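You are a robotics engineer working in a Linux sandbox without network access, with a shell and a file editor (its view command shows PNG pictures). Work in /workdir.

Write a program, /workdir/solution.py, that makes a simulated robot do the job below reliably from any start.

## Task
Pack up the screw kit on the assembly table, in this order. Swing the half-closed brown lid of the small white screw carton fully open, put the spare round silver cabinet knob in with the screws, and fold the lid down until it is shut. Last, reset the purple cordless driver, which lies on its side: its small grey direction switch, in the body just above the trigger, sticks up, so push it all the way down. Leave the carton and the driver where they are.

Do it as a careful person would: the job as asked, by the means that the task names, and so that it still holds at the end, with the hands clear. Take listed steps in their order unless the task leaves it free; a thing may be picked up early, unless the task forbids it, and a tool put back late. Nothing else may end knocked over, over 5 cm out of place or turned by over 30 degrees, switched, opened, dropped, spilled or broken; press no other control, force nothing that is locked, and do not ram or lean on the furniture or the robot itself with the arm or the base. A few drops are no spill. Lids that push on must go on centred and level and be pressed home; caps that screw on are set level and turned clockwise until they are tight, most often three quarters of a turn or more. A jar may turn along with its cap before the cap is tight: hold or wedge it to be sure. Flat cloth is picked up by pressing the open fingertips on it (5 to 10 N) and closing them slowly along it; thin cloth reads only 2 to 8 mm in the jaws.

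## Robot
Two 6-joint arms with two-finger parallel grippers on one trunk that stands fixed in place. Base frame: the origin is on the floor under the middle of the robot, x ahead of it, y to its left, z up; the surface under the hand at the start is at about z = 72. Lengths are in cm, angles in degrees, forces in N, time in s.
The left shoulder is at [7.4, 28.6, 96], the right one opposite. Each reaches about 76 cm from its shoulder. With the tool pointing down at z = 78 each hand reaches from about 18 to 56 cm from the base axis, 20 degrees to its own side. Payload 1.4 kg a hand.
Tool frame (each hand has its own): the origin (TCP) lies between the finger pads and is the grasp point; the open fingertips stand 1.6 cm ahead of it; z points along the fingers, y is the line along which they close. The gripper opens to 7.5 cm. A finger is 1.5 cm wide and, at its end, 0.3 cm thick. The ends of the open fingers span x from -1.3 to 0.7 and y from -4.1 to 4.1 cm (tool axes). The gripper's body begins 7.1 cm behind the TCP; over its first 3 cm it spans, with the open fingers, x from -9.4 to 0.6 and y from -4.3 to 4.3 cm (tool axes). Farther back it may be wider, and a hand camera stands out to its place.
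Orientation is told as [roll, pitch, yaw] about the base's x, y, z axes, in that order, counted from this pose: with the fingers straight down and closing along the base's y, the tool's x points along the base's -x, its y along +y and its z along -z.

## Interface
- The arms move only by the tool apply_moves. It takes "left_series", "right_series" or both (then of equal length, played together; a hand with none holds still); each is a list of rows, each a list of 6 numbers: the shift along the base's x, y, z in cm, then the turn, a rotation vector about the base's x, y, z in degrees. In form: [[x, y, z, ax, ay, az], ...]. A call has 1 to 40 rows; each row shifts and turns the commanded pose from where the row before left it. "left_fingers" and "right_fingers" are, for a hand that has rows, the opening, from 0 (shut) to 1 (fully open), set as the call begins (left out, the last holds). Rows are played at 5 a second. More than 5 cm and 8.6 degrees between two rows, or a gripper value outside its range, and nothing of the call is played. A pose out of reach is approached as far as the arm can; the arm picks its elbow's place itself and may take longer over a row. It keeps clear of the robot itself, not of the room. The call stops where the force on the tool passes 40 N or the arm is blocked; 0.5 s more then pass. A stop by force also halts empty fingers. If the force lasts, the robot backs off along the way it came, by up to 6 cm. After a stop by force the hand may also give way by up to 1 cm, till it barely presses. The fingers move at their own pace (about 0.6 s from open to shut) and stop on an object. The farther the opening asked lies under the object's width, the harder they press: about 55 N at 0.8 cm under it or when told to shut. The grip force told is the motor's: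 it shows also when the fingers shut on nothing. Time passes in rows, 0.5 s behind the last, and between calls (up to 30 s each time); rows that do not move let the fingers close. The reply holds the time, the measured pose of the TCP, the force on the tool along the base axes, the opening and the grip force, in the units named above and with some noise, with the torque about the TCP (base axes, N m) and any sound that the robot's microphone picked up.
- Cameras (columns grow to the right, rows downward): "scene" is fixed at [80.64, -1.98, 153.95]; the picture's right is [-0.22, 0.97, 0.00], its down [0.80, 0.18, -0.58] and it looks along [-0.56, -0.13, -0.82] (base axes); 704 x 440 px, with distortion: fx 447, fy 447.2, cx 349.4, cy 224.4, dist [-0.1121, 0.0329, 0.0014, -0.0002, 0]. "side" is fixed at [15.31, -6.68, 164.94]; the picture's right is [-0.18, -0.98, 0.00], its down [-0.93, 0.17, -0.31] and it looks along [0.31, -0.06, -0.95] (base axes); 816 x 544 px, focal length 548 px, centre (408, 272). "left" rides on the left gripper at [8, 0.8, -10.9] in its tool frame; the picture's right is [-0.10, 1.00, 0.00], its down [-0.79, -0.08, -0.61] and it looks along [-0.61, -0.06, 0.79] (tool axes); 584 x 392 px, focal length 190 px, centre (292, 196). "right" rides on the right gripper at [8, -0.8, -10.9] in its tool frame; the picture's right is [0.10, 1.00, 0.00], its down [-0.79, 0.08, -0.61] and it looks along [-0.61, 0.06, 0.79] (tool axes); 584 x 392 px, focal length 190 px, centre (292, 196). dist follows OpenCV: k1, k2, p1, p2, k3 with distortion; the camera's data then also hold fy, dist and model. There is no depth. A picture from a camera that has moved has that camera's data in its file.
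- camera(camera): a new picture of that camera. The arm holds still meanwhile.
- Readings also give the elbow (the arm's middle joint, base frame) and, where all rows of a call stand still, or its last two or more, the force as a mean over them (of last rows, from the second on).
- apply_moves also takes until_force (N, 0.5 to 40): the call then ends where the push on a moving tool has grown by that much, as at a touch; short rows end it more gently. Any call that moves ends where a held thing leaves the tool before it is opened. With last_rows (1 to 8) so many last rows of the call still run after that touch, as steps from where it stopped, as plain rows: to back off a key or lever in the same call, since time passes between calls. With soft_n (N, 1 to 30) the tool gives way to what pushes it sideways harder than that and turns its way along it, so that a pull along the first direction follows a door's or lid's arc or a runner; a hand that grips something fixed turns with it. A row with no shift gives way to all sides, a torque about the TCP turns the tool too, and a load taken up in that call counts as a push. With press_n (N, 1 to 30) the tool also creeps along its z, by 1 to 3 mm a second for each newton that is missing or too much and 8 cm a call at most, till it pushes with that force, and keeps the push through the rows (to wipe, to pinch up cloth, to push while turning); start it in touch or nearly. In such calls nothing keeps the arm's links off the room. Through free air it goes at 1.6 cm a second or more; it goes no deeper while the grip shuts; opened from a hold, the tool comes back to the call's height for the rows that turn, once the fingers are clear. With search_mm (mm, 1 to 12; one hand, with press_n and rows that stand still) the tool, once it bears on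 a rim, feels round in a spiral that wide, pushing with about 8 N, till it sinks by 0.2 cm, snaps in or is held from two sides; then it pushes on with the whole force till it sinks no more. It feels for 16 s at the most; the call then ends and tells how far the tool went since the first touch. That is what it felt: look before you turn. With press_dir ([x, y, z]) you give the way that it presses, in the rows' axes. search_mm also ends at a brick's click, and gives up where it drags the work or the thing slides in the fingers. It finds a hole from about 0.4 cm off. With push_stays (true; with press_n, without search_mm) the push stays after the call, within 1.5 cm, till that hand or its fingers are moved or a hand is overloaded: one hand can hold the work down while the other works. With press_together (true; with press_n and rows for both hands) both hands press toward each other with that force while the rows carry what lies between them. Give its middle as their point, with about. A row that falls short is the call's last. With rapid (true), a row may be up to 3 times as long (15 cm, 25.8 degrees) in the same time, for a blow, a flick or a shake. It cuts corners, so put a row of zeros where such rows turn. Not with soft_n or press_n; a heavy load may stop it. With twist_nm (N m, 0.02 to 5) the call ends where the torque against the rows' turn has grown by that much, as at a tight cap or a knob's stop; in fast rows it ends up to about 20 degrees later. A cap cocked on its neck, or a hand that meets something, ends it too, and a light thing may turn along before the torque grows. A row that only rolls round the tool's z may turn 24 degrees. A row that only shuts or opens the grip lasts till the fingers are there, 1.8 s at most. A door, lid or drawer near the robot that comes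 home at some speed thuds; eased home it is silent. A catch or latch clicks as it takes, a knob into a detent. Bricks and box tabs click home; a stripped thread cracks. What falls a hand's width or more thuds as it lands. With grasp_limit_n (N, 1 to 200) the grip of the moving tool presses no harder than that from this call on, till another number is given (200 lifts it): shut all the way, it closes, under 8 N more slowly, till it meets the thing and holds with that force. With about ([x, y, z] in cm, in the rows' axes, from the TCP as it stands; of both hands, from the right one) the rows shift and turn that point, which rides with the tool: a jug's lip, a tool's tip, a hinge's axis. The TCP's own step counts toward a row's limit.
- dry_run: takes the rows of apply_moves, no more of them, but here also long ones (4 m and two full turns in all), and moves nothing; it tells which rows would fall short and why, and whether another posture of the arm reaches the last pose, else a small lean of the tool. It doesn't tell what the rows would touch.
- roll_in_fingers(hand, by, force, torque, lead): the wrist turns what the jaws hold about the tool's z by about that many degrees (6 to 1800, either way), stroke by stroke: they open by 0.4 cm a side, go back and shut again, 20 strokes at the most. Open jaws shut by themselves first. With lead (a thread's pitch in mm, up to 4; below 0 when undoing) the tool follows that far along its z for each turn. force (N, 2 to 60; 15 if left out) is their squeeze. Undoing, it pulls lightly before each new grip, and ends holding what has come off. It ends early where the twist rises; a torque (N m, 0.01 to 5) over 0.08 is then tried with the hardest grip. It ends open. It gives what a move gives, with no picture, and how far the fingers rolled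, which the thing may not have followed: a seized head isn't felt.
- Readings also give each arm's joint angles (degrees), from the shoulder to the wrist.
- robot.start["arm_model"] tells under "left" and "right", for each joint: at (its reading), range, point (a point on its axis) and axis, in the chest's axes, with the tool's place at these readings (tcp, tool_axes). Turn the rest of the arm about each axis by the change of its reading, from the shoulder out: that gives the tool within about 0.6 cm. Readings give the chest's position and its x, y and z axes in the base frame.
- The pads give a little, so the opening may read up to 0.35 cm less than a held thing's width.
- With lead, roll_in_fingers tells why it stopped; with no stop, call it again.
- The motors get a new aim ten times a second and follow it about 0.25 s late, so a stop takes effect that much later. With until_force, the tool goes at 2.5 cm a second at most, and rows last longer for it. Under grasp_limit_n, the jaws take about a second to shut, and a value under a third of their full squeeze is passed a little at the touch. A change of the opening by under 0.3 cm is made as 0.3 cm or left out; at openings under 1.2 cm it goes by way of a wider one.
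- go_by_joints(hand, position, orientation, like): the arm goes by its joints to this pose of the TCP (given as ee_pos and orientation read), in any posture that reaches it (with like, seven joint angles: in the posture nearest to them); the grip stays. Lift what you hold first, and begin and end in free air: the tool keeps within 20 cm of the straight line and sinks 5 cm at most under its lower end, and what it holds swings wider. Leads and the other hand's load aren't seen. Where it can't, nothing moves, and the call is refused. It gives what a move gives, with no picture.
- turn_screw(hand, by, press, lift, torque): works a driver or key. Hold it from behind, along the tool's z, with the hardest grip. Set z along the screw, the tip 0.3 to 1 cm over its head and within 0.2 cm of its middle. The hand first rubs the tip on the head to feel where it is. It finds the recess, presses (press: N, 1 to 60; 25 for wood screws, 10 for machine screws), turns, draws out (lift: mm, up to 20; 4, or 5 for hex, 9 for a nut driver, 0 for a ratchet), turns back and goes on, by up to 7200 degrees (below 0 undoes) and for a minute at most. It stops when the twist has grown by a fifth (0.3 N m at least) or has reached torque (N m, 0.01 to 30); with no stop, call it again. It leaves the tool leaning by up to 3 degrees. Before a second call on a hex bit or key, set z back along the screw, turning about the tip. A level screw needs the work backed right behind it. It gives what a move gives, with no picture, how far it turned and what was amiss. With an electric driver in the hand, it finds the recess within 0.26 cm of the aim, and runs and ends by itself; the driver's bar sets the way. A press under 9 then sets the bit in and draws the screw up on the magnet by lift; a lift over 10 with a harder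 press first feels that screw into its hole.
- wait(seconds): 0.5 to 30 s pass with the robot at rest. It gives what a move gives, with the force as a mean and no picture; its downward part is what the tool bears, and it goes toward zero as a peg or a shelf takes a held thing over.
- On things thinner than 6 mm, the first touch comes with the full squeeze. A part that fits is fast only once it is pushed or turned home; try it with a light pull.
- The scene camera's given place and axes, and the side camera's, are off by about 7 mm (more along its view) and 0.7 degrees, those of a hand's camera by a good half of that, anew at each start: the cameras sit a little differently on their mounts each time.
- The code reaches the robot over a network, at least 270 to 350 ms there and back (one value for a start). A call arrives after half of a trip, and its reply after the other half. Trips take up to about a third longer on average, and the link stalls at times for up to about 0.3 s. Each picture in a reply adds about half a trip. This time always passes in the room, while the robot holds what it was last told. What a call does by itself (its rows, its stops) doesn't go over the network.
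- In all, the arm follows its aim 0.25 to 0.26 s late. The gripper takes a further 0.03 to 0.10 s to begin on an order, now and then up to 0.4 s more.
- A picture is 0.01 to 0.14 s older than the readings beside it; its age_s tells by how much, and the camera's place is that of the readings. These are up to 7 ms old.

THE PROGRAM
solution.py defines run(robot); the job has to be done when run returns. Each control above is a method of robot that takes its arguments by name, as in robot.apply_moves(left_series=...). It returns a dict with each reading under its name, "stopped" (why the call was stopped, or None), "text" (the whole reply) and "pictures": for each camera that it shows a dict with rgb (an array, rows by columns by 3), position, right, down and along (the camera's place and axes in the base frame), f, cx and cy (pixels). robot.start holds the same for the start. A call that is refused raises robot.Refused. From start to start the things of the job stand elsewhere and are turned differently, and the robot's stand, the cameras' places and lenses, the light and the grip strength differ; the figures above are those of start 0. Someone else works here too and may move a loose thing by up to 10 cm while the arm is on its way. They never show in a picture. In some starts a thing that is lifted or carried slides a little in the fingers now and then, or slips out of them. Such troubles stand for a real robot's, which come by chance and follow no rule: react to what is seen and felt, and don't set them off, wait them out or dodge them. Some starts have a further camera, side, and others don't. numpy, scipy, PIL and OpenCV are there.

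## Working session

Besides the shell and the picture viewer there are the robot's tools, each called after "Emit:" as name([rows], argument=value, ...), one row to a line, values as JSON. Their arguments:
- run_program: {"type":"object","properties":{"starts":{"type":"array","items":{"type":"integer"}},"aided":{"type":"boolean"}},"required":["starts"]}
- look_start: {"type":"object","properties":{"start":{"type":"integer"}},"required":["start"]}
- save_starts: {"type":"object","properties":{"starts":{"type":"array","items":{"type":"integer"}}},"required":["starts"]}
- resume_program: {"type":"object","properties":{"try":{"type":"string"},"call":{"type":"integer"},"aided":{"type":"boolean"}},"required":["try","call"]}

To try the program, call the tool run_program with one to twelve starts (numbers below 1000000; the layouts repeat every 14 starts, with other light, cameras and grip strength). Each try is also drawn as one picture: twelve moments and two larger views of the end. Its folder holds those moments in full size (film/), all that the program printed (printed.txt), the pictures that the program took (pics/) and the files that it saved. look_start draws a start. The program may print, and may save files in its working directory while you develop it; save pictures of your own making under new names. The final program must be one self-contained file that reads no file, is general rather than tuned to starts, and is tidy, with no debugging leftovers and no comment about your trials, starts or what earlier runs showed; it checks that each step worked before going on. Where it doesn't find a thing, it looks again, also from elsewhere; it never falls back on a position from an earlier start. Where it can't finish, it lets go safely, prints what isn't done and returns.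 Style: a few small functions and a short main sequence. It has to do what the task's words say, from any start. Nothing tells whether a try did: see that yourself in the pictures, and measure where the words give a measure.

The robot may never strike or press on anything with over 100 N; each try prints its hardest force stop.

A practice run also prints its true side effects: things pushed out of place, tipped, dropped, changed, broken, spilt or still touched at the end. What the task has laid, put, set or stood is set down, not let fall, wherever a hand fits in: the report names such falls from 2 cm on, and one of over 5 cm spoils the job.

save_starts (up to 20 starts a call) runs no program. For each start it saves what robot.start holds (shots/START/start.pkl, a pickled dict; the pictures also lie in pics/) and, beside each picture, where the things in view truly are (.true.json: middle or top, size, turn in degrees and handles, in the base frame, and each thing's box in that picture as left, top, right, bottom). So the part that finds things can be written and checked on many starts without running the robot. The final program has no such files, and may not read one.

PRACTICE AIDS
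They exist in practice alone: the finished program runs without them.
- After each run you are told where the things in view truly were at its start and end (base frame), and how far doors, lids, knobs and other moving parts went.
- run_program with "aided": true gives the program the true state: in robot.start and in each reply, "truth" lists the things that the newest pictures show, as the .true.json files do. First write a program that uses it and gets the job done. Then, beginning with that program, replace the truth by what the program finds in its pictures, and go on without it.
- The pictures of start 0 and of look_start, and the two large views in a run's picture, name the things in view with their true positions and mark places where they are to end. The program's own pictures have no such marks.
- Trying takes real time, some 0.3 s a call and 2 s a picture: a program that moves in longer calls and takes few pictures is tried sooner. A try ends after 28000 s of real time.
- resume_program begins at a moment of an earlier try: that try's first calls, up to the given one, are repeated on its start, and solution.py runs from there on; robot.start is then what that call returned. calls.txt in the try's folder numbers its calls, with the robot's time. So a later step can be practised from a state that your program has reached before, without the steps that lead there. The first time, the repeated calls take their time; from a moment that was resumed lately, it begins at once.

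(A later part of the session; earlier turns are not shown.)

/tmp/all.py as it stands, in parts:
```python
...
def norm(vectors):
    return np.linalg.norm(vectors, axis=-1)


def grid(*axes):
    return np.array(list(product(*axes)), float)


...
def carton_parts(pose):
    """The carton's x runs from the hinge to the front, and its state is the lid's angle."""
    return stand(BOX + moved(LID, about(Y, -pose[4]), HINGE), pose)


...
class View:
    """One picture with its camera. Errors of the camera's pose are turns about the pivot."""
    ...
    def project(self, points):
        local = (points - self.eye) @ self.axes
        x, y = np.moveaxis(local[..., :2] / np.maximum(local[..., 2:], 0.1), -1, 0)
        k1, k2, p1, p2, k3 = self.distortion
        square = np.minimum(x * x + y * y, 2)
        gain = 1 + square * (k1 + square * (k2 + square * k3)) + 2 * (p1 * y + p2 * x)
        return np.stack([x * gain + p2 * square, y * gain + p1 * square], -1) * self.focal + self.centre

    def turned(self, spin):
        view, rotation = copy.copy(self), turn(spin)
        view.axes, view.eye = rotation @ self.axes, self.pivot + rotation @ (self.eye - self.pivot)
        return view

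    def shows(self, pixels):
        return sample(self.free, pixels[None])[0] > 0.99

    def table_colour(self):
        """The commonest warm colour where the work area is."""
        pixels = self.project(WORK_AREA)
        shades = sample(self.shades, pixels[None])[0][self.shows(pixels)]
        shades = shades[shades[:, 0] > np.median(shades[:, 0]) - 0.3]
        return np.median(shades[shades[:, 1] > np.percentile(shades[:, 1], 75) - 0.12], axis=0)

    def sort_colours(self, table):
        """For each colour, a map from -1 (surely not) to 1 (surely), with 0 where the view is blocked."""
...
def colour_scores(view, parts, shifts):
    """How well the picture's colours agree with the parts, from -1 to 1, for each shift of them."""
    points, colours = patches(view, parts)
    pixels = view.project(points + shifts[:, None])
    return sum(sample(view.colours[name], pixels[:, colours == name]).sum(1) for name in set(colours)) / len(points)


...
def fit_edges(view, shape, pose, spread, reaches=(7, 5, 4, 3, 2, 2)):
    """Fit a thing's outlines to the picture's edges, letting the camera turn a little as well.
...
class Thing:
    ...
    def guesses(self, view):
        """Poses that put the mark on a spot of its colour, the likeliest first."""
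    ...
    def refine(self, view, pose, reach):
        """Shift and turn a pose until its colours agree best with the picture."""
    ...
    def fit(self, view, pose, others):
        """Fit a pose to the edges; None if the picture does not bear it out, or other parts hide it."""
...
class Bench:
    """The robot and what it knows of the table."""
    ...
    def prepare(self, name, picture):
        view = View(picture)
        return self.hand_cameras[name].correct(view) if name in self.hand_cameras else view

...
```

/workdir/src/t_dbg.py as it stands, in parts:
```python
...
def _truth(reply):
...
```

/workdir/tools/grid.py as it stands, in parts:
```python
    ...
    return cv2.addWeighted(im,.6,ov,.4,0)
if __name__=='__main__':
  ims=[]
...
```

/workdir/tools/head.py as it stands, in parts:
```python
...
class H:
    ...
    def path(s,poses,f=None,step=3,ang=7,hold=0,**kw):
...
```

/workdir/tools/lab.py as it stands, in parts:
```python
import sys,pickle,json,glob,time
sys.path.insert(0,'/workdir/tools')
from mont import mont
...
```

Emit:
run_program(starts=[98,100,101,102,103], aided=true)

```text
start 98: the program ran to its end; ended at 175 s after 74 calls; force stops 0; side effects: none; picture: runs/016_start98/film.png
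truly, at the start (base frame, cm): carton lid middle [37.1, -11.3, 83.1], turned to 39.8 degrees (shut 0.0, open 170.0); cabinet knob middle [54.2, -2.0, 73.3], turned 173.0 degrees; open screw carton middle [37.0, -10.5, 75.7], turned -84.0 degrees; cordless driver direction switch middle [62.2, -16.0, 75.5], slid to 0.8 (shut 0.0, open 0.8); carcass screw middle [34.8, -9.8, 72.8], turned -78.0 degrees; carcass screw middle [37.3, -11.8, 72.8], turned -86.0 degrees; carcass screw middle [39.0, -9.4, 72.8], turned -82.0 degrees; carcass screw middle [41.1, -8.7, 72.8], turned -78.0 degrees; battery pack middle [59.0, -29.8, 75.7], turned -18.0 degrees; battery release button middle [64.5, -31.8, 75.7], turned to -0.0 degrees (shut 0.0, open 10.0); cordless driver middle [63.4, -19.2, 75.2], turned -18.0 degrees; cordless driver trigger middle [64.4, -18.4, 75.1], slid to -0.0 (shut 0.0, open 0.8)
truly, at the end (base frame, cm): carton lid middle [37.2, -10.1, 79.6], turned to -0.0 degrees (shut 0.0, open 170.0); cabinet knob middle [37.8, -10.9, 73.7], turned 130.0 degrees; open screw carton middle [37.2, -10.5, 75.7], turned -87.0 degrees; cordless driver direction switch middle [62.2, -16.1, 74.7], slid to -0.0 (shut 0.0, open 0.8)
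truly, parts that move: carton lid turns from 0 (shut) to 170 (open) degrees: 39.8 at the start, -0 to 170 on the way, -0 at the end; cordless driver direction switch slides from 0 (shut) to 8 (open) mm: 8 at the start, -0 to 8 on the way, -0 at the end; battery release button turns from 0 (shut) to 10 (open) degrees: -0 at the start, -0 to -0 on the way, -0 at the end; cordless driver trigger slides from 0 (shut) to 8 (open) mm: -0 at the start, -0 to -0 on the way, -0 at the end; cordless driver chuck turns from 0 (shut) to 360 (open) degrees: -0 at the start, -0 to -0 on the way, -0 at the end
  #1 scene carton [ 36.6 -11.   71.8  96.4  40.3] c0.66 e0.93 err [-0.4 -0.5 -0.2  0.4  0.5]
  #1 scene driver [ 61.9 -16.6  71.7 342.2   0.8] c0.88 e0.85 err [-0.3 -0.6 -0.3  0.2 -0. ]
  #1 scene knob [54.2 -2.4 72.   4.  -0. ] c0.76 e0.88 err [-0.  -0.4 -0.   4.  -0. ]
sweep_lid 9.8
  #2 right carton [ 37.2 -11.3  71.4  96.2  40.3] c0.76 e0.97 err [ 0.2 -0.8 -0.6  0.2  0.5]
  #3 right carton [ 38.2 -11.2  72.1  96.4 168.5] c0.65 e0.94 err [ 1.2 -0.6  0.1  0.4 -1.4]
pack_knob 43.6
pick_knob 43.6
  #4 right knob [54.8 -2.6 71.7 -3.6  0. ] c0.69 e0.86 err [ 0.6 -0.6 -0.3 -3.6  0. ]
  #5 right carton [ 37.4 -11.1  71.5  96.  170. ] c0.64 e0.81 err [ 0.4 -0.5 -0.5 -0.   0.1]
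set_down 62.6
knob_packed 77.5
  #6 right carton [ 37.7 -11.   71.9  96.4 170. ] c0.57 e0.88 err [ 0.7 -0.4 -0.1  0.4 -0. ]
   contents 1.341640786499874
raise_lid 79.9
  #7 right carton [ 37.5 -11.1  71.6  95.5 170. ] c0.75 e0.88 err [ 0.5 -0.5 -0.4 -0.5 -0. ]
  #8 right carton [ 37.6 -11.1  71.4  93.5 130.6] c0.81 e0.90 err [ 0.4 -0.6 -0.6  0.5 -0.2]
sweep_lid 107.1
  #9 right carton [ 37.4 -10.8  71.3  93.5 130.6] c0.78 e0.92 err [ 0.2 -0.3 -0.7  0.5 -0.2]
  #10 right carton [ 37.3 -10.8  71.5  93.2  -1.4] c0.88 e0.89 err [ 0.1 -0.3 -0.5  0.2 -1.4]
reset_switch 131.3
  #11 right driver [ 62.3 -16.   71.4 342.3   0.8] c0.85 e0.93 err [ 0.1 -0.  -0.6  0.3  0. ]
switch_height 136.5
  #12 right driver [ 62.4 -16.1  71.4 342.6   0.8] c0.84 e0.75 err [ 0.2 -0.1 -0.6  0.6 -0. ]
   height 0.7000000000000001 [0.8  0.82 0.88 0.9  0.92 0.94 0.96 0.96] true 0.8
   pressed [-0.05  0.07 -0.09] [-1. -1. 12.]
switch_height 163.4
  #13 right driver [ 62.4 -16.2  71.4 342.4   0.8] c0.88 e0.76 err [ 0.2 -0.1 -0.6  0.4  0.8]
   height 0.0 [0.91 0.81 0.77 0.76 0.76 0.77 0.79 0.8 ] true -0.0
let_go 165.2
All done.

start 100: the program ran to its end; ended at 198 s after 76 calls; force stops 0; side effects: none; picture: runs/016_start100/film.png
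truly, at the start (base frame, cm): carton lid middle [39.0, 1.0, 83.1], turned to 39.8 degrees (shut 0.0, open 170.0); cabinet knob middle [60.0, 14.6, 73.3], turned 123.0 degrees; open screw carton middle [38.8, 1.8, 75.7], turned -76.0 degrees; carcass screw middle [36.5, 2.3, 72.8], turned -70.0 degrees; carcass screw middle [34.8, -0.1, 72.8], turned -69.0 degrees; carcass screw middle [40.6, 3.1, 72.8], turned -74.0 degrees; carcass screw middle [42.6, 4.1, 72.8], turned -70.0 degrees; carcass screw middle [39.3, 0.6, 72.8], turned -78.0 degrees; battery pack middle [59.0, -29.7, 75.7], turned -18.0 degrees; cordless driver middle [63.5, -19.2, 75.2], turned -18.0 degrees; cordless driver trigger middle [64.4, -18.3, 75.1], slid to -0.0 (shut 0.0, open 0.8)
truly, at the end (base frame, cm): carton lid middle [38.8, 2.0, 79.6], turned to -0.0 degrees (shut 0.0, open 170.0); cabinet knob middle [38.4, 0.9, 74.5], turned 96.0 degrees; open screw carton middle [38.9, 1.5, 75.7], turned -78.0 degrees; cordless driver direction switch middle [62.2, -16.0, 74.7], slid to -0.0 (shut 0.0, open 0.8)
truly, parts that move: carton lid turns from 0 (shut) to 170 (open) degrees: 39.8 at the start, -0 to 170 on the way, -0 at the end; cordless driver trigger slides from 0 (shut) to 8 (open) mm: -0 at the start, -0 to -0 on the way, -0 at the end; cordless driver direction switch slides from 0 (shut) to 8 (open) mm: 8 at the start, -0 to 8 on the way, -0 at the end; battery release button turns from 0 (shut) to 10 (open) degrees: -0 at the start, -0 to -0 on the way, -0 at the end; cordless driver chuck turns from 0 (shut) to 360 (open) degrees: -0 at the start, -0 to -0 on the way, -0 at the end
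  #1 scene carton [ 37.6   2.   72.3 103.   40.3] c0.49 e0.93 err [-1.2  0.2  0.3 -1.   0.5]
  #1 scene driver [ 61.5 -15.3  72.3 340.9   0.8] c0.79 e0.88
  #1 scene knob [59.  14.3 72.   4.1 -0. ] c0.68 e0.90 err [-1.  -0.3 -0.   4.1 -0. ]
sweep_lid 9.7
  #2 left carton [ 38.8   1.7  71.9 104.6  40.3] c0.87 e0.86 err [ 0.  -0.1 -0.1  0.6  0.5]
  #3 left carton [ 38.9   1.3  71.5 102.8 166.9] c0.57 e0.77 err [-0.2  0.2 -0.5  0.8 -3.1]
pack_knob 40.0
pick_knob 40.0
  #4 left knob [60.1 14.9 71.8  4.1 -0. ] c0.77 e0.68 err [ 0.1  0.3 -0.2  4.1 -0. ]
  #5 left carton [ 38.9   1.2  71.8 103.3 170. ] c0.80 e0.67 err [-0.2  0.1 -0.2  1.3 -0. ]
set_down 60.8
knob_packed 78.5
  #6 left carton [ 38.6   1.5  71.5 103.8 170. ] c0.54 e0.86 err [-0.5  0.4 -0.5  1.8 -0. ]
   contents 1.4560219778561037
raise_lid 80.5
  #7 left carton [ 38.7   1.   71.9 103.7 170. ] c0.72 e0.85 err [-0.4 -0.1 -0.1  1.7 -0. ]
  #8 left carton [ 38.7   2.   72.2 102.9 124.6] c0.72 e0.86 err [-0.2  0.4  0.2  0.9  3.7]
sweep_lid 118.6
  #9 right carton [ 39.2   1.6  71.7 100.5 124.6] c0.71 e0.82 err [ 0.3  0.  -0.3 -1.5  3.7]
  #10 right carton [ 39.1   1.2  71.8 101.1  -1.4] c0.83 e0.85 err [ 0.2 -0.3 -0.2 -0.9 -1.4]
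reset_switch 154.7
  #11 right driver [ 62.8 -16.4  71.6 340.4   0.8] c0.88 e0.87 err [ 0.6 -0.4 -0.4 -1.6 -0. ]
switch_height 159.5
  #12 right driver [ 62.5 -16.2  71.6 341.    0.8] c0.86 e0.71 err [ 0.3 -0.2 -0.4 -1.  -0. ]
   height 0.6000000000000001 [0.79 0.84 0.9  0.93 0.95 0.96 0.97 0.96] true 0.8
   pressed [ 0.06  0.12 -0.02] [-1. -1. 12.]
switch_height 187.1
  #13 right driver [ 62.6 -16.3  71.5 340.8   0.8] c0.85 e0.74 err [ 0.4 -0.3 -0.5 -1.2  0.8]
   height 0.0 [0.95 0.85 0.81 0.79 0.79 0.79 0.81 0.83] true -0.0
let_go 188.9
All done.

start 101: the program ran to its end; ended at 241 s after 84 calls; force stops 0; side effects: none; picture: runs/016_start101/film.png
truly, at the start (base frame, cm): carton lid middle [43.0, -12.1, 83.1], turned to 39.8 degrees (shut 0.0, open 170.0); cabinet knob middle [60.2, 17.1, 73.3], turned -13.0 degrees; open screw carton middle [42.9, -12.9, 75.7], turned 83.0 degrees; cordless driver direction switch middle [62.2, -16.0, 75.5], slid to 0.8 (shut 0.0, open 0.8); carcass screw middle [38.5, -13.7, 72.8], turned 89.0 degrees; carcass screw middle [40.8, -13.5, 72.8], turned 85.0 degrees; carcass screw middle [44.9, -14.1, 72.8], turned 88.0 degrees; carcass screw middle [42.9, -11.5, 72.8], turned 81.0 degrees; carcass screw middle [47.4, -12.5, 72.8], turned 90.0 degrees; battery pack middle [59.0, -29.7, 75.7], turned -18.0 degrees; cordless driver middle [63.5, -19.2, 75.2], turned -18.0 degrees; battery release button middle [64.5, -31.7, 75.7], turned to -0.0 degrees (shut 0.0, open 10.0); cordless driver trigger middle [64.4, -18.3, 75.1], slid to -0.0 (shut 0.0, open 0.8)
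truly, at the end (base frame, cm): carton lid middle [43.0, -12.8, 79.6], turned to -0.0 degrees (shut 0.0, open 170.0); cabinet knob middle [43.9, -15.2, 73.7], turned -131.0 degrees; open screw carton middle [43.0, -12.3, 75.7], turned 88.0 degrees; cordless driver direction switch middle [62.2, -16.0, 74.7], slid to -0.0 (shut 0.0, open 0.8)
truly, parts that move: carton lid turns from 0 (shut) to 170 (open) degrees: 39.8 at the start, -0 to 170 on the way, -0 at the end; cordless driver direction switch slides from 0 (shut) to 8 (open) mm: 8 at the start, -0 to 8 on the way, -0 at the end; battery release button turns from 0 (shut) to 10 (open) degrees: -0 at the start, -0 to -0 on the way, -0 at the end; cordless driver trigger slides from 0 (shut) to 8 (open) mm: -0 at the start, -0 to -0 on the way, -0 at the end; cordless driver chuck turns from 0 (shut) to 360 (open) degrees: -0 at the start, -0 to -0 on the way, -0 at the end
  #1 scene carton [ 42.7 -14.   72.  263.6  40.3] c0.69 e0.90 err [-0.2 -1.1  0.   0.6  0.5]
  #1 scene driver [ 62.4 -17.3  72.5 343.1   0.8] c0.90 e0.85 err [ 0.2 -1.3  0.5  1.1  0. ]
  #1 scene knob [59.7 15.1 72.   3.9 -0. ] c0.68 e0.87 err [-0.5 -2.  -0.   3.9 -0. ]
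sweep_lid 9.6
  #2 right carton [ 42.9 -13.4  71.4 260.9  40.3] c0.79 e0.86 err [ 0.  -0.5 -0.6 -2.1  0.5]
  #3 right carton [ 43.7 -12.3  71.2 263.  169.8] c0.73 e0.90 err [ 0.6 -0.2 -0.8 -1.  -0.2]
pack_knob 38.7
pick_knob 38.7
  #4 left carton [ 43.8 -12.4  72.3 266.5 170. ] c0.71 e0.96 err [ 0.7 -0.3  0.3  2.5  0. ]
  #5 left knob [60.2 17.2 71.7  2.1 -0. ] c0.71 e0.87 err [ 0.   0.1 -0.3  2.1 -0. ]
  #6 left knob [60.3 17.1 71.7  2.4  0. ] c0.67 e0.87 err [ 0.1  0.  -0.3  2.4  0. ]
  #7 left carton [ 43.  -12.8  72.3 266.1 170. ] c0.79 e0.87 err [-0.1 -0.7  0.3  2.1  0. ]
set_down 76.0
knob_packed 91.0
  #8 left carton [ 43.8 -12.4  72.1 266.5 170. ] c0.74 e0.88 err [ 0.7 -0.3  0.1  2.5  0. ]
   contents 1.4560219778561037
raise_lid 95.3
  #9 right carton [ 43.4 -13.   71.3 263.8 170. ] c0.84 e0.88 err [ 0.3 -0.9 -0.7 -0.2  0. ]
  #10 right carton [ 43.5 -14.1  71.6 267.8 121.7] c0.75 e0.87 err [ 0.3 -1.7 -0.4 -1.2  3.2]
sweep_lid 132.6
  #11 left carton [ 43.6 -12.8  72.3 270.8 121.7] c0.76 e0.93 err [ 0.4 -0.4  0.3  1.8  3.2]
  #12 left carton NOT SEEN [1.  0.3 0.8]
  #13 scene carton [ 43.3 -14.   71.9 268.5   0.7] c0.74 e0.86 err [ 0.3 -1.7 -0.1  0.5  0.7]
  #14 left carton [ 42.7 -13.   72.6 269.6   0.1] c0.43 e0.93 err [-0.3 -0.7  0.6  1.6  0.1]
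reset_switch 187.6
  #15 right driver [ 62.6 -16.1  71.1 341.2   0.8] c0.90 e0.88 err [ 0.4 -0.1 -0.9 -0.8  0. ]
switch_height 204.1
  #16 right driver [ 62.5 -16.3  71.1 341.6   0.8] c0.87 e0.78 err [ 0.3 -0.3 -0.9 -0.4 -0. ]
   height 0.6000000000000001 [0.86 0.86 0.91 0.93 0.95 0.97 0.97 0.97] true 0.8
   pressed [ 0.16  0.14 -0.18] [-1.  0. 11.]
switch_height 230.3
  #17 right driver [ 62.6 -16.3  71.  341.3   0.8] c0.87 e0.78 err [ 0.4 -0.3 -1.  -0.7  0.8]
   height 0.0 [0.91 0.81 0.78 0.78 0.78 0.79 0.81 0.83] true -0.0
let_go 232.1
All done.

start 102: the program ran to its end; ended at 324 s after 127 calls; force stops 0; side effects: none; picture: runs/016_start102/film.png
truly, at the start (base frame, cm): carton lid middle [40.6, 1.4, 83.1], turned to 39.8 degrees (shut 0.0, open 170.0); cabinet knob middle [48.4, 13.1, 73.3], turned -68.0 degrees; open screw carton middle [40.2, 0.7, 75.7], turned 61.0 degrees; cordless driver direction switch middle [62.2, -16.0, 75.5], slid to 0.8 (shut 0.0, open 0.8); carcass screw middle [35.8, 1.6, 72.8], turned 68.0 degrees; carcass screw middle [38.0, 1.0, 72.8], turned 63.0 degrees; carcass screw middle [40.7, 2.0, 72.8], turned 59.0 degrees; carcass screw middle [41.6, -1.1, 72.8], turned 67.0 degrees; carcass screw middle [44.5, -0.6, 72.8], turned 68.0 degrees; battery pack middle [59.0, -29.7, 75.7], turned -18.0 degrees; cordless driver middle [63.5, -19.2, 75.2], turned -18.0 degrees; cordless driver trigger middle [64.4, -18.3, 75.1], slid to -0.0 (shut 0.0, open 0.8)
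truly, at the end (base frame, cm): carton lid middle [39.7, 0.4, 79.6], turned to -0.0 degrees (shut 0.0, open 170.0); cabinet knob middle [40.4, -0.4, 74.1], turned -4.0 degrees; open screw carton middle [39.9, 0.8, 75.7], turned 63.0 degrees; cordless driver direction switch middle [62.2, -16.0, 74.7], slid to -0.0 (shut 0.0, open 0.8)
truly, parts that move: carton lid turns from 0 (shut) to 170 (open) degrees: 39.8 at the start, -0 to 170 on the way, -0 at the end; cordless driver direction switch slides from 0 (shut) to 8 (open) mm: 8 at the start, -0 to 8 on the way, -0 at the end; cordless driver trigger slides from 0 (shut) to 8 (open) mm: -0 at the start, -0 to -0 on the way, -0 at the end; cordless driver chuck turns from 0 (shut) to 360 (open) degrees: -0 at the start, -0 to -0 on the way, -0 at the end; battery release button turns from 0 (shut) to 10 (open) degrees: -0 at the start, -0 to -0 on the way, -0 at the end
 4.1 -0. ] c0.75 e1.00 err [-0.7  0.6  0.   4.1 -0. ]
sweep_lid 10.5
  #2 left carton [ 40.2   1.   71.5 241.7  40.2] c0.83 e0.89 err [-0.   0.3 -0.5  0.7  0.4]
  #3 left carton [ 40.3   1.5  71.3 242.8 169.4] c0.56 e0.88 err [ 0.1  0.5 -0.7 -0.2 -0.6]
pack_knob 44.8
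raise_lid 44.8
  #4 left carton [ 40.1   1.2  71.5 243.1 170. ] c0.78 e0.86 err [-0.1  0.2 -0.5  0.1 -0. ]
  #5 left carton [ 40.1   0.4  71.7 242.8 121.5] c0.75 e0.93 err [-0.  -0.4 -0.3  0.8  2.6]
sweep_lid 72.7
  #6 left carton [ 40.6   1.   71.7 242.7 121.5] c0.74 e0.95 err [ 0.5  0.2 -0.3  0.7  2.6]
  #7 left carton [ 40.5   1.1  71.9 242.5  48.9] c0.80 e0.94 err [ 0.4  0.3 -0.1  0.5 -0.5]
move_knob_aside 95.1
pick_knob 103.0
  #9 left knob [48.5 13.1 71.9 -4.4  0. ] c0.76 e0.85 err [ 0.1 -0.  -0.1 -4.4  0. ]
set_down 121.2
  #10 left knob [52.4 21.  72.  -5.  -0. ] c0.76 e0.87 err [ 0.1  0.1 -0.  -5.  -0. ]
sweep_lid 134.1
  #11 right carton [ 39.8   0.8  71.8 242.6  48.9] c0.86 e0.90 err [-0.3  0.  -0.2  0.6 -0.5]
  #12 right carton [ 40.1   0.5  71.3 243.3 169. ] c0.86 e0.98 err [-0.  -0.3 -0.7  0.3 -1. ]
pick_knob 169.2
  #13 left knob [ 57.1  17.3  71.6  27.4 107. ] c0.83 e0.47 err [  0.4   0.1  -0.4  27.4 107. ]
  #14 left knob [56.8 17.1 71.9 -1.7 -0. ] c0.76 e0.74 err [ 0.1 -0.1 -0.1 -1.7 -0. ]
  #15 left carton [ 40.2   1.2  71.8 242.7 170. ] c0.74 e0.99 err [ 0.1  0.4 -0.2 -0.3 -0. ]
set_down 203.2
knob_packed 217.8
  #16 left carton [ 40.    0.7  71.8 242.8 170. ] c0.66 e0.87 err [-0.1 -0.1 -0.2 -0.2  0. ]
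   contents 1.4422205101855958
raise_lid 219.8
  #17 left carton [ 40.3   0.8  71.7 242.4 170. ] c0.82 e0.91 err [ 0.2 -0.  -0.3 -0.6  0. ]
  #18 left carton [ 40.    0.9  71.6 243.  119.8] c0.80 e0.92 err [ 0.1  0.  -0.4 -0.   0.8]
sweep_lid 246.4
  #19 left carton [ 40.3   1.2  71.7 242.9 119.8] c0.75 e0.93 err [ 0.4  0.3 -0.3 -0.1  0.8]
  #20 left carton [ 40.1   0.9  72.2 243.2  -1.3] c0.77 e0.87 err [ 0.2  0.1  0.2  0.2 -1.3]
reset_switch 271.8
  #21 right driver [ 62.2 -15.7  71.6 342.4   0.8] c0.87 e0.89 err [-0.   0.3 -0.4  0.4  0. ]
switch_height 286.2
  #22 right driver [ 62.2 -15.8  71.5 342.8   0.8] c0.93 e0.78 err [-0.   0.2 -0.5  0.8 -0. ]
   height 0.7000000000000001 [0.74 0.79 0.86 0.89 0.91 0.93 0.93 0.94] true 0.8
   pressed [ 0.01 -0.06 -0.2 ] [-5.  0. 13.]
switch_height 313.1
  #23 right driver [ 62.2 -16.   71.5 342.7   0.8] c0.86 e0.76 err [ 0.   0.  -0.5  0.7  0.8]
   height 0.0 [0.88 0.8  0.77 0.75 0.75 0.75 0.77 0.78] true -0.0
let_go 315.0
All done.

start 103: the program ran to its end; ended at 230 s after 80 calls; force stops 0; side effects: none; picture: runs/016_start103/film.png
truly, at the start (base frame, cm): carton lid middle [45.6, -9.6, 83.1], turned to 39.8 degrees (shut 0.0, open 170.0); cabinet knob middle [57.6, 3.2, 73.3], turned -168.0 degrees; open screw carton middle [45.5, -10.4, 75.7], turned 84.0 degrees; cordless driver direction switch middle [62.2, -16.0, 75.5], slid to 0.8 (shut 0.0, open 0.8); carcass screw middle [43.4, -11.0, 72.8], turned 86.0 degrees; carcass screw middle [47.5, -11.6, 72.8], turned 90.0 degrees; carcass screw middle [45.5, -9.0, 72.8], turned 82.0 degrees; carcass screw middle [50.0, -9.9, 72.8], turned 91.0 degrees; battery pack middle [59.0, -29.7, 75.7], turned -18.0 degrees; cordless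 driver middle [63.5, -19.2, 75.2], turned -18.0 degrees; battery release button middle [64.5, -31.7, 75.7], turned to -0.0 degrees (shut 0.0, open 10.0); cordless driver trigger middle [64.4, -18.3, 75.1], slid to -0.0 (shut 0.0, open 0.8)
truly, at the end (base frame, cm): carton lid middle [45.5, -10.7, 79.6], turned to -0.0 degrees (shut 0.0, open 170.0); cabinet knob middle [46.0, -13.3, 73.7], turned 96.0 degrees; open screw carton middle [45.5, -10.2, 75.7], turned 84.0 degrees; cordless driver direction switch middle [62.2, -16.0, 74.7], slid to -0.0 (shut 0.0, open 0.8)
truly, parts that move: carton lid turns from 0 (shut) to 170 (open) degrees: 39.8 at the start, -0 to 170 on the way, -0 at the end; cordless driver direction switch slides from 0 (shut) to 8 (open) mm: 8 at the start, -0 to 8 on the way, -0 at the end; battery release button turns from 0 (shut) to 10 (open) degrees: -0 at the start, -0 to -0 on the way, -0 at the end; cordless driver trigger slides from 0 (shut) to 8 (open) mm: -0 at the start, -0 to -0 on the way, -0 at the end; cordless driver chuck turns from 0 (shut) to 360 (open) degrees: -0 at the start, -0 to -0 on the way, -0 at the end
  #1 scene carton NOT SEEN []
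  #1 scene driver [ 62.4 -16.6  71.9 342.4   0.8] c0.91 e0.89 err [ 0.2 -0.6 -0.1  0.4 -0. ]
  #1 scene knob [57.8  2.  72.   2.  -0. ] c0.70 e0.88 err [ 0.2 -1.2 -0.   2.  -0. ]
  #2 side carton [ 45.2 -10.1  72.1 263.9  39.8] c0.92 e0.89 err [-0.3  0.3  0.1 -0.1  0. ]
sweep_lid 10.1
  #3 right carton [ 45.6 -10.   72.2 262.9  39.8] c0.74 e0.90 err [ 0.1  0.4  0.2 -1.1  0. ]
  #4 right carton [ 45.4  -9.7  72.2 263.7 169.2] c0.72 e0.88 err [-0.2  0.1  0.2 -1.3 -0.8]
pack_knob 40.9
pick_knob 40.9
  #5 left carton [ 45.6  -9.6  71.7 265.9 170. ] c0.70 e0.83 err [ 0.   0.2 -0.3  0.9  0. ]
  #6 left knob [57.7  3.1 71.9  1.8  0. ] c0.77 e0.79 err [ 0.1 -0.1 -0.1  1.8  0. ]
  #7 left carton [ 45.6  -9.8  72.  265.6 170. ] c0.75 e0.77 err [-0.   0.   0.   0.6 -0. ]
set_down 77.8
knob_packed 95.7
  #8 left carton [ 46.5  -9.5  71.8 266.9 170. ] c0.69 e0.86 err [ 0.9  0.3 -0.2  1.9 -0. ]
   contents 1.5231546211727818
raise_lid 99.4
  #9 right carton [ 45.2  -9.6  72.1 263.5 170. ] c0.81 e0.90 err [-0.4  0.2  0.1 -1.5 -0. ]
  #10 right carton [ 45.5  -9.8  72.1 263.3 123. ] c0.76 e0.90 err [-0.1  0.4  0.1 -1.7 -0.1]
sweep_lid 137.5
  #11 left carton [ 45.6 -10.1  72.2 265.6 123. ] c0.79 e0.84 err [ 0.   0.1  0.2  0.6 -0.1]
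  #12 left carton [ 45.9  -9.9  71.9 265.4  -1.4] c0.74 e0.84 err [ 0.4  0.3 -0.1  1.4 -1.4]
reset_switch 175.2
  #13 right driver [ 62.5 -16.   72.2 340.8   0.8] c0.87 e0.89 err [ 0.3  0.   0.2 -1.2 -0. ]
switch_height 191.2
  #14 right driver [ 62.4 -15.9  72.3 341.2   0.8] c0.88 e0.82 err [ 0.2  0.1  0.3 -0.8 -0. ]
   height 0.7000000000000001 [0.72 0.77 0.84 0.89 0.9  0.92 0.93 0.93] true 0.8
   pressed [-0.04 -0.03 -0.3 ] [ 0.  1. 12.]
switch_height 219.1
  #15 right driver [ 62.4 -16.   72.3 341.    0.8] c0.91 e0.83 err [ 0.2  0.   0.3 -1.   0.8]
   height 0.0 [0.83 0.78 0.75 0.74 0.74 0.75 0.77 0.79] true -0.0
let_go 221.0
All done.
```

```bash
cd /workdir && cat > /tmp/cm.py <<'E'
import sys,pickle,numpy as np,cv2
sys.path.insert(0,'/workdir'); import solution as S
class R: pass
tiles=[]
for a in sys.argv[1:]:
    d,idx=a.split(':'); L=pickle.load(open(d+'/log.pkl','rb'))
    r=R(); r.start=L[0]; b=S.Bench(r)
    for i in idx.split(','):
        e=L[int(i)]; name=list(e['pictures'])[0]; v=S.View(e['pictures'][name]); v.sort_colours(b.table_colours[name])
        print(d,i,name,'table',b.table_colours[name].round(2), 'own',v.table_colour().round(2) if name in('scene','side') else '')
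        m=np.dstack([np.clip(v.colours[k],0,1) for k in('brown','table','white')])*255
        t=np.hstack([v.rgb,m.astype(np.uint8)]); tiles.append(cv2.resize(t,(1100,int(1100*t.shape[0]/t.shape[1]))))
cv2.imwrite('/workdir/view/a.png',np.vstack(tiles)[...,::-1])
E
python3 /tmp/cm.py runs/016_start101:12,14 runs/016_start103:1
```

```text
runs/016_start101 12 left table [ 5.41  0.33 -0.08] own 
runs/016_start101 14 left table [ 5.41  0.33 -0.08] own 
runs/016_start103 1 scene table [ 5.32  0.31 -0.05] own [ 5.28  0.31 -0.05]
```

View /workdir/view/a.png

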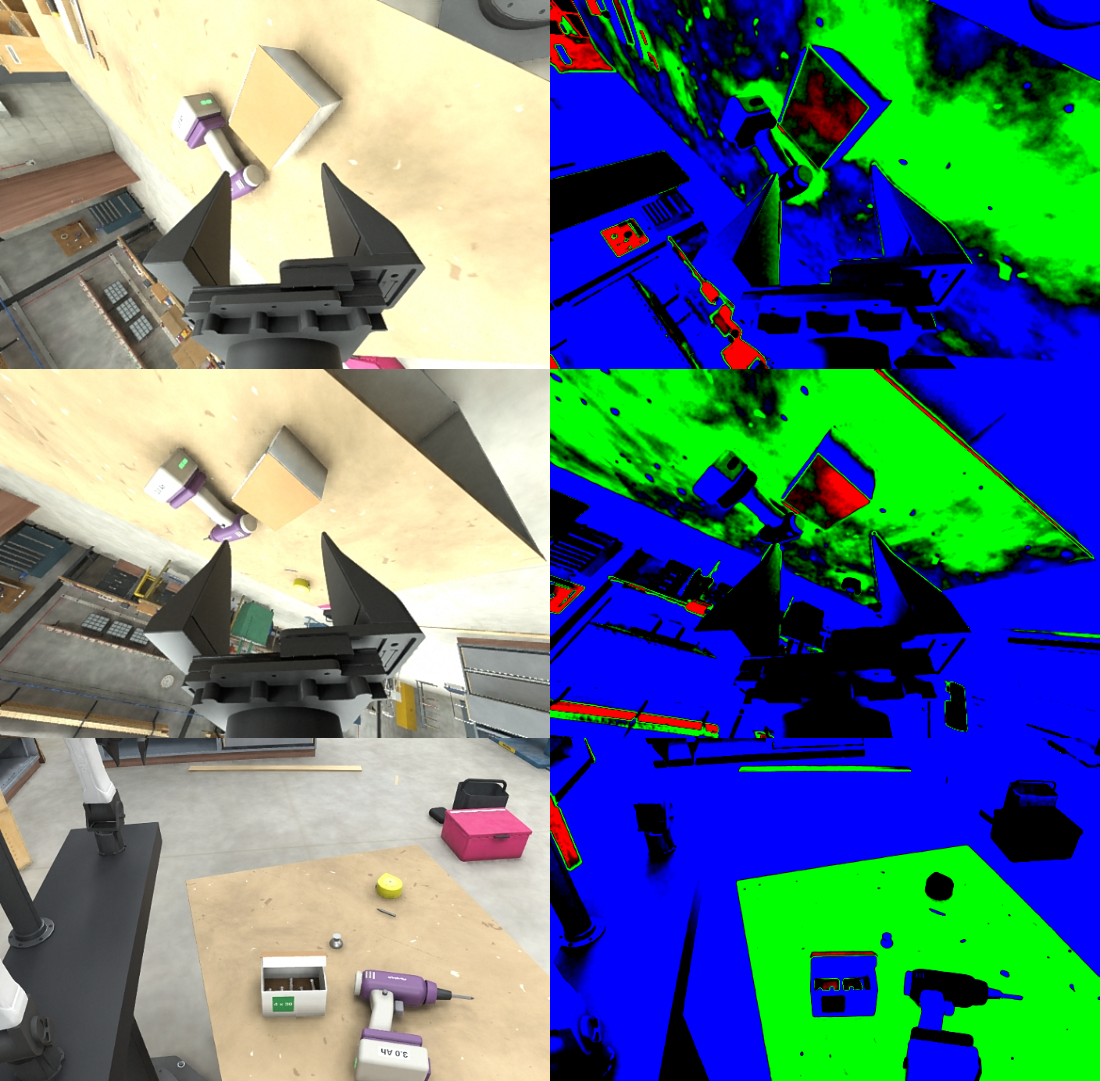

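```bash
cd /workdir && cat > /tmp/tc.py <<'E'
import sys,pickle,glob,numpy as np,cv2
sys.path.insert(0,'/workdir'); import solution as S
from scipy.spatial.transform import Rotation
np.set_printoptions(precision=2,suppress=True,linewidth=200)
class R: pass
def truthof(e):
    S._truth(e); return dict(S.TRUTH)
def replay(d):
    L=pickle.load(open(d+'/log.pkl','rb')); r=R(); r.start=L[0]; b=S.Bench(r)
    for i,e in enumerate(L[1:],1):
        name=list(e['pictures'])[0]
        if name in b.hand_cameras:
            hc=b.hand_cameras[name]; arm=hc.arm; tip,axes=e['pose']
            arm.reading={f'{name}_ee_pos':tip-1.6*axes[:,2],f'{name}_orientation':Rotation.from_matrix(axes@S.DOWN).as_euler('xyz',degrees=True),f'{name}_finger_gap':e['gap']}
            arm.held=np.zeros(3) if e['loaded'] else None; hc.twist=e['twist']; hc.learnt=e['wobble']<2.5
        yield i,e,name,b,b.prepare(name,e['pictures'][name])
if __name__=='__main__':
  out=[]
  for d in sorted(glob.glob('runs/01[2346]_*')):
    for i,e,name,b,v in replay(d):
        if name not in b.hand_cameras: continue
        T=truthof(e); which='knob' if e['tag']=='pick_knob' and 4<e['gap']<6 else 'driver' if 'switch' in e['tag'] else 'carton'
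        if which not in T or np.isnan(T[which]).any(): continue
        th=getattr(b,which); b.carton.lid_known=True
        n=v.shows(v.project(S.WORK_AREA)).sum(); own=v.table_colour() if n>10 else b.table_colours[name]
        res=[]
        for tab in (b.table_colours[name],own):
            v.sort_colours(tab); th.last=(0,0,0); th.pose=T[which].copy()
            th.fit(v,th.refine(v,T[which],2.0),S.FURNITURE); res.append(th.last[1])
        out.append((res[0],res[1],n))
        if min(res)<0.6 or abs(res[0]-res[1])>0.12: print(d[5:],i,which,n,own-b.table_colours[name],np.array(res))
  out=np.array(out); print(len(out),out.mean(0),out.min(0))
E
time python3 /tmp/tc.py
```

```text
012_start11 4 carton 473 [ 0.16  0.   -0.  ] [0.47 0.67]
012_start11 7 carton 391 [-0.03  0.01 -0.  ] [0.56 0.51]
012_start11 8 carton 407 [ 0.16  0.   -0.  ] [0.43 0.63]
012_start11 9 carton 309 [-0.01  0.2  -0.01] [ 0.6  -0.34]
012_start11 12 carton 445 [ 0.17  0.   -0.  ] [0.6  0.73]
012_start9 3 knob 438 [-0.23 -0.03  0.01] [0.37 0.36]
012_start9 5 knob 432 [-0.11 -0.03  0.01] [0.35 0.32]
012_start9 7 knob 432 [-0.12 -0.03  0.01] [0.42 0.34]
012_start9 9 knob 435 [-0.21 -0.03  0.01] [0.35 0.31]
012_start9 11 knob 435 [-0.19 -0.03  0.01] [0.37 0.35]
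012_start9 15 knob 437 [-0.14 -0.03  0.01] [0.41 0.41]
012_start9 17 knob 431 [-0.16 -0.03  0.01] [0.39 0.38]
012_start9 19 knob 431 [-0.17 -0.03  0.01] [0.38 0.37]
012_start9 21 knob 436 [-0.08 -0.03  0.01] [0.32 0.34]
012_start9 23 knob 435 [-0.14 -0.04  0.01] [0.36 0.34]
012_start9 27 knob 431 [-0.24 -0.03  0.01] [0.37 0.35]
012_start9 29 knob 431 [-0.25 -0.03  0.01] [0.37 0.34]
012_start9 31 knob 431 [-0.14 -0.04  0.01] [0.43 0.35]
012_start9 33 knob 431 [-0.13 -0.03  0.01] [0.35 0.31]
012_start9 35 knob 432 [-0.16 -0.03  0.01] [0.35 0.31]
012_start9 39 knob 430 [-0.19 -0.03  0.01] [0.33 0.3 ]
012_start9 41 knob 436 [-0.18 -0.03  0.01] [0.41 0.33]
012_start9 43 knob 430 [-0.19 -0.03  0.01] [0.35 0.34]
012_start9 45 knob 434 [-0.19 -0.03  0.01] [0.38 0.38]
012_start9 47 knob 431 [-0.09 -0.03  0.01] [0.42 0.33]
013_start1 4 knob 232 [ 0.01 -0.01 -0.  ] [0.62 0.59]
013_start11 4 carton 463 [ 0.16  0.   -0.  ] [0.48 0.68]
013_start11 8 carton 401 [ 0.    0.01 -0.  ] [0.52 0.55]
013_start9 4 knob 141 [-0.21  0.22 -0.01] [0.76 0.42]
013_start9 9 knob 126 [-0.25  0.22 -0.01] [0.8  0.43]
013_start9 10 knob 140 [-0.3   0.23 -0.01] [0.77 0.43]
013_start9 11 carton 180 [-0.04  0.01 -0.  ] [0.18 0.18]
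013_start9 15 carton 308 [-0.25  0.23 -0.02] [0.78 0.02]
014_start9 4 knob 144 [-0.2   0.22 -0.01] [0.76 0.42]
014_start9 5 carton 199 [-0.02  0.01 -0.  ] [0.18 0.18]
014_start9 9 carton 381 [-0.33  0.23 -0.01] [ 0.73 -0.31]
014_start9 14 carton 338 [ 0.02  0.01 -0.  ] [0.31 0.3 ]
016_start100 5 carton 271 [-0.07  0.19 -0.  ] [ 0.83 -0.32]
016_start101 12 carton 339 [-0.01  0.01 -0.02] [0.3  0.18]
016_start101 14 carton 538 [ 0.05 -0.04 -0.03] [0.45 0.58]
016_start102 3 carton 437 [ 0.12 -0.   -0.  ] [0.56 0.74]
016_start102 10 carton 221 [ 0.09 -0.    0.  ] [0. 0.]
016_start102 16 carton 451 [ 0.15 -0.01 -0.  ] [0.66 0.78]
016_start103 6 knob 243 [-0.04  0.21 -0.01] [0.77 0.38]
016_start103 7 carton 312 [-0.09  0.22 -0.01] [ 0.77 -0.21]
016_start98 6 carton 406 [ 0.01 -0.   -0.  ] [0.57 0.58]
186 [  0.71   0.69 352.07] [  0.    -0.34 126.  ]
real	1m31.807s
user	1m27.242s
sys	0m5.151s
```

```bash
cd /workdir && python3 /tmp/cm.py runs/014_start9:14 runs/013_start11:4 runs/016_start98:6 && python3 - <<'E'
import pickle,numpy as np
L=pickle.load(open('/workdir/runs/016_start101/log.pkl','rb'))
for i in (11,12,14):
    im=L[i]['pictures']['left']['rgb']; print(i,[im[r-3:r+3,c-3:c+3].mean((0,1)).round() for r,c in((120,290),(100,450),(200,450),(180,290),(60,200))])
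E
```

```text
runs/014_start9 14 left table [ 5.14  0.37 -0.05] own 
runs/013_start11 4 right table [ 5.03  0.49 -0.07] own 
runs/016_start98 6 right table [ 5.17  0.35 -0.05] own 
11 [array([155., 146., 133.]), array([254., 231., 180.]), array([255., 236., 186.]), array([255., 245., 192.]), array([254., 235., 184.])]
12 [array([255., 229., 159.]), array([255., 246., 193.]), array([243., 220., 171.]), array([251., 240., 192.]), array([255., 255., 202.])]
14 [array([255., 226., 158.]), array([254., 232., 181.]), array([254., 236., 187.]), array([255., 250., 196.]), array([254., 247., 193.])]
```

View /workdir/view/a.png

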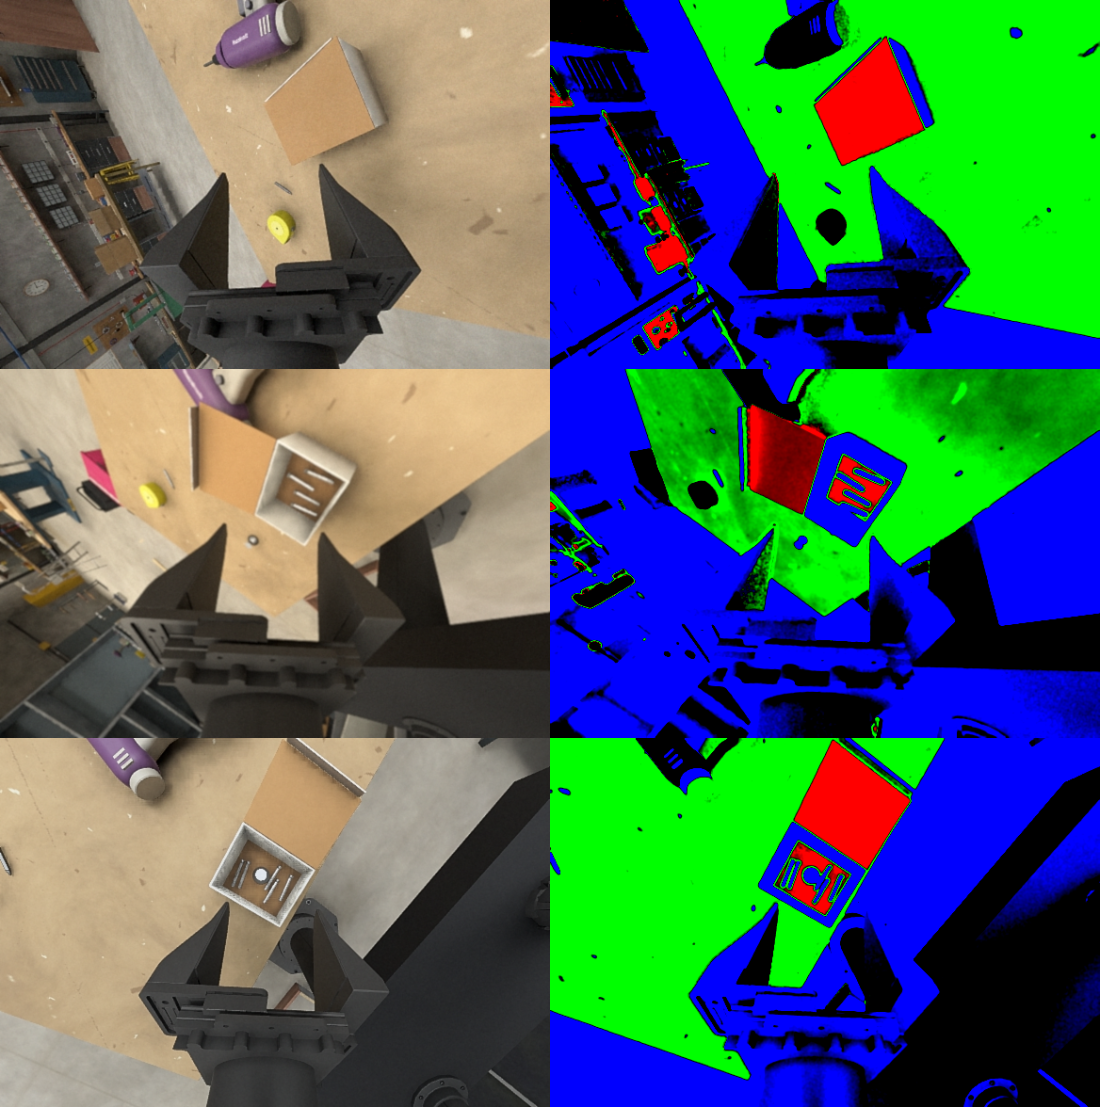

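```bash
cd /workdir && cat > /tmp/d1.py <<'E'
import sys; sys.path.insert(0,'/tmp'); sys.path.insert(0,'/workdir/tools')
from tc import *
def dr(img,v,parts,col):
    for p in parts:
        px=v.project(p.corners); cv2.polylines(img,[(cv2.convexHull(np.float32(px))*2*16).astype(np.int32)],True,col,1,cv2.LINE_AA,4)
d,idx=sys.argv[1].split(':')
for i,e,name,b,v in replay(d):
    if i!=int(idx): continue
    v.sort_colours(b.table_colours[name]); th=getattr(b,sys.argv[2]); T=truthof(e).get(sys.argv[2]); p=e['known'][sys.argv[2]]; b.carton.lid_known=e['lid_known']
    img=cv2.resize(v.rgb,None,fx=2,fy=2)
    print('twist',Rotation.from_matrix(e['twist']).as_rotvec(degrees=True),'shift',b.hand_cameras[name].shift if name in b.hand_cameras else '')
    dr(img,v,th.shape(p),(255,0,0)); r=th.refine(v,p,3.0); dr(img,v,th.shape(r),(0,0,255))
    th.pose=p
    for q in [p,r]+[th.refine(v,g,.3*th.size) for g in th.guesses(v)]:
        f,vv,ed=S.fit_edges(v,th.shape,q,[2,2,.6,5,th.state_spread],th.reaches); th.fit(v,q,S.FURNITURE); print(q,'->',f,np.array(th.last),Rotation.from_matrix(vv.axes@v.axes.T).as_rotvec(degrees=True))
    print('truth',T)
    cv2.imwrite('view/a.png',img[:560,200:1000,::-1])
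E
python3 /tmp/d1.py runs/014_start9:14 carton
```

```text
twist [2.32 4.2  1.29] shift [ 0.25 -0.53  0.23]
[ 57.53   0.17  73.29 278.88   0.  ] -> [ 57.69  -0.12  72.33 282.13   2.13] [ 1.   -0.56  0.18] [ 1.07  0.51 -0.51]
[ 51.38   3.35  72.69 270.88   0.  ] -> [ 51.05   2.52  72.02 277.07  -0.47] [1.   0.32 0.35] [-1.17 -0.4  -0.95]
[50.24  2.74 70.8  96.    0.  ] -> [50.37  2.38 71.65 98.15  5.98] [1.   0.56 0.46] [-0.65 -1.7  -0.36]
truth [ 57.    1.6  72.  277.   -0. ]
```

View /workdir/view/a.png

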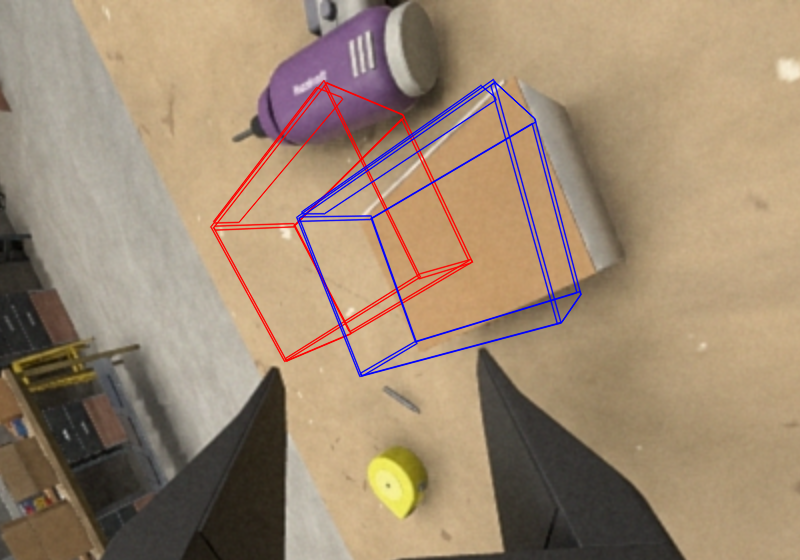

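```bash
cd /workdir && cat > /tmp/d2.py <<'E'
import sys; sys.path.insert(0,'/tmp')
from tc import *
for d in sorted(glob.glob('runs/01[346]_*')):
  L=pickle.load(open(d+'/log.pkl','rb')); o=[]
  for i,e in enumerate(L[1:],1):
    name=list(e['pictures'])[0]
    if 'pose' not in e: continue
    p=e['pictures'][name]; tip,axes=e['pose']
    pred=tip+axes@[8,0.8 if name=='left' else -0.8,-12.5]
    o.append(np.linalg.norm(pred-p['position']))
    if d.endswith('014_start9') and i==14: print({k:v for k,v in p.items() if k!='rgb'},[k for k in e], pred)
  print(d,np.array(o).round(1))
E
python3 /tmp/d2.py
```

```text
runs/013_start1 [0.1 0.1 0.1 0.1 0.1 0.1 0.1 0.1 0.2 0.1 0.1 0.1]
runs/013_start11 [0.1 0.1 0.1 0.1 0.1 0.1 0.1 0.1 0.1 0.1 0.1 0.1 0.1]
runs/013_start9 [0.2 0.5 0.1 0.1 0.2 0.  0.1 0.1 0.1 0.1 0.1 0.2 0.  0.1 0.1 0.1 0.1 0.1 0.1 0.1 0. ]
{'position': array([40.6 ,  6.02, 97.79]), 'right': array([-0.74,  0.34, -0.59]), 'down': array([0.15, 0.93, 0.34]), 'along': array([ 0.66,  0.16, -0.74]), 'f': 190.0, 'cx': 292.0, 'cy': 196.0, 'age_s': 0.084} ['stopped', 'text', 'taken', 'truth', 'pictures', 'tag', 'pose', 'gap', 'loaded', 'twist', 'wobble', 'known', 'lid_known'] [40.86  6.04 98.23]
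runs/014_start9 [0.1 0.3 0.1 0.1 0.  0.1 0.1 0.1 0.  0.1 0.1 0.5 0.1 0.1 0.1 0.1]
runs/016_start100 [0.1 0.1 0.1 0.1 0.1 0.1 0.1 0.1 0.1 0.1 0.1 0.1]
runs/016_start101 [0.1 0.1 0.2 0.1 0.1 0.1 0.1 0.  0.1 0.1 0.1 0.1 0.1 0.1 0.1]
runs/016_start102 [0.1 0.1 0.1 0.1 0.1 0.1 0.1 0.1 0.1 0.1 0.1 0.1 0.1 0.1 0.1 0.1 0.1 0.1 0.1 0.1 0.1]
runs/016_start103 [0.1 0.1 0.1 0.1 0.1 0.1 0.1 0.1 0.1 0.1 0.1 0.1 0.1]
runs/016_start98 [0.1 0.  0.1 0.1 0.1 0.1 0.2 0.1 0.1 0.1 0.1 0.1]
```

```bash
cd /workdir && cat > /tmp/d3.py <<'E'
import sys; sys.path.insert(0,'/tmp')
from tc import *
d,idx=sys.argv[1].split(':')
for i,e,name,b,v in replay(d):
    if i!=int(idx): continue
    v.sort_colours(b.table_colours[name]); T=truthof(e)['carton']; parts=S.carton_parts(T)
    G=S.grid(*[range(-21,22,3)]*3); sc=[S.colour_scores(v.turned(g),parts,np.zeros((1,3)))[0] for g in G]
    g=G[np.argmax(sc)]; print(g,max(sc)); vv=v.turned(g)
    f,v2,ed=S.fit_edges(vv,S.carton_parts,T,[1,1,.6,1,.001]); print(f,ed,'total twist',Rotation.from_matrix(v2.axes@v.axes.T@e['twist']).as_rotvec(degrees=True))
    print(e['text'] if 'text' in e else '', e['taken'])
E
python3 /tmp/d3.py runs/014_start9:14; grep -n "" runs/014_start9/calls.txt | sed -n 74,84p
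```

```text
[-15. -21.  21.] 0.37919638
[ 57.04   1.15  72.36 278.76  -0.  ] 0.3419705422821007 total twist [-13.69 -20.09  14.5 ]
taken 
74:74 213.1 s apply_moves
75:75 214.5 s apply_moves
76:76 216.5 s apply_moves
77:77 218.9 s apply_moves
78:78 221.0 s apply_moves
79:79 221.3 s camera
80:80 229.8 s apply_moves
81:81 230.1 s camera
82:82 238.8 s apply_moves
83:83 239.1 s camera
84:84 247.5 s apply_moves
```

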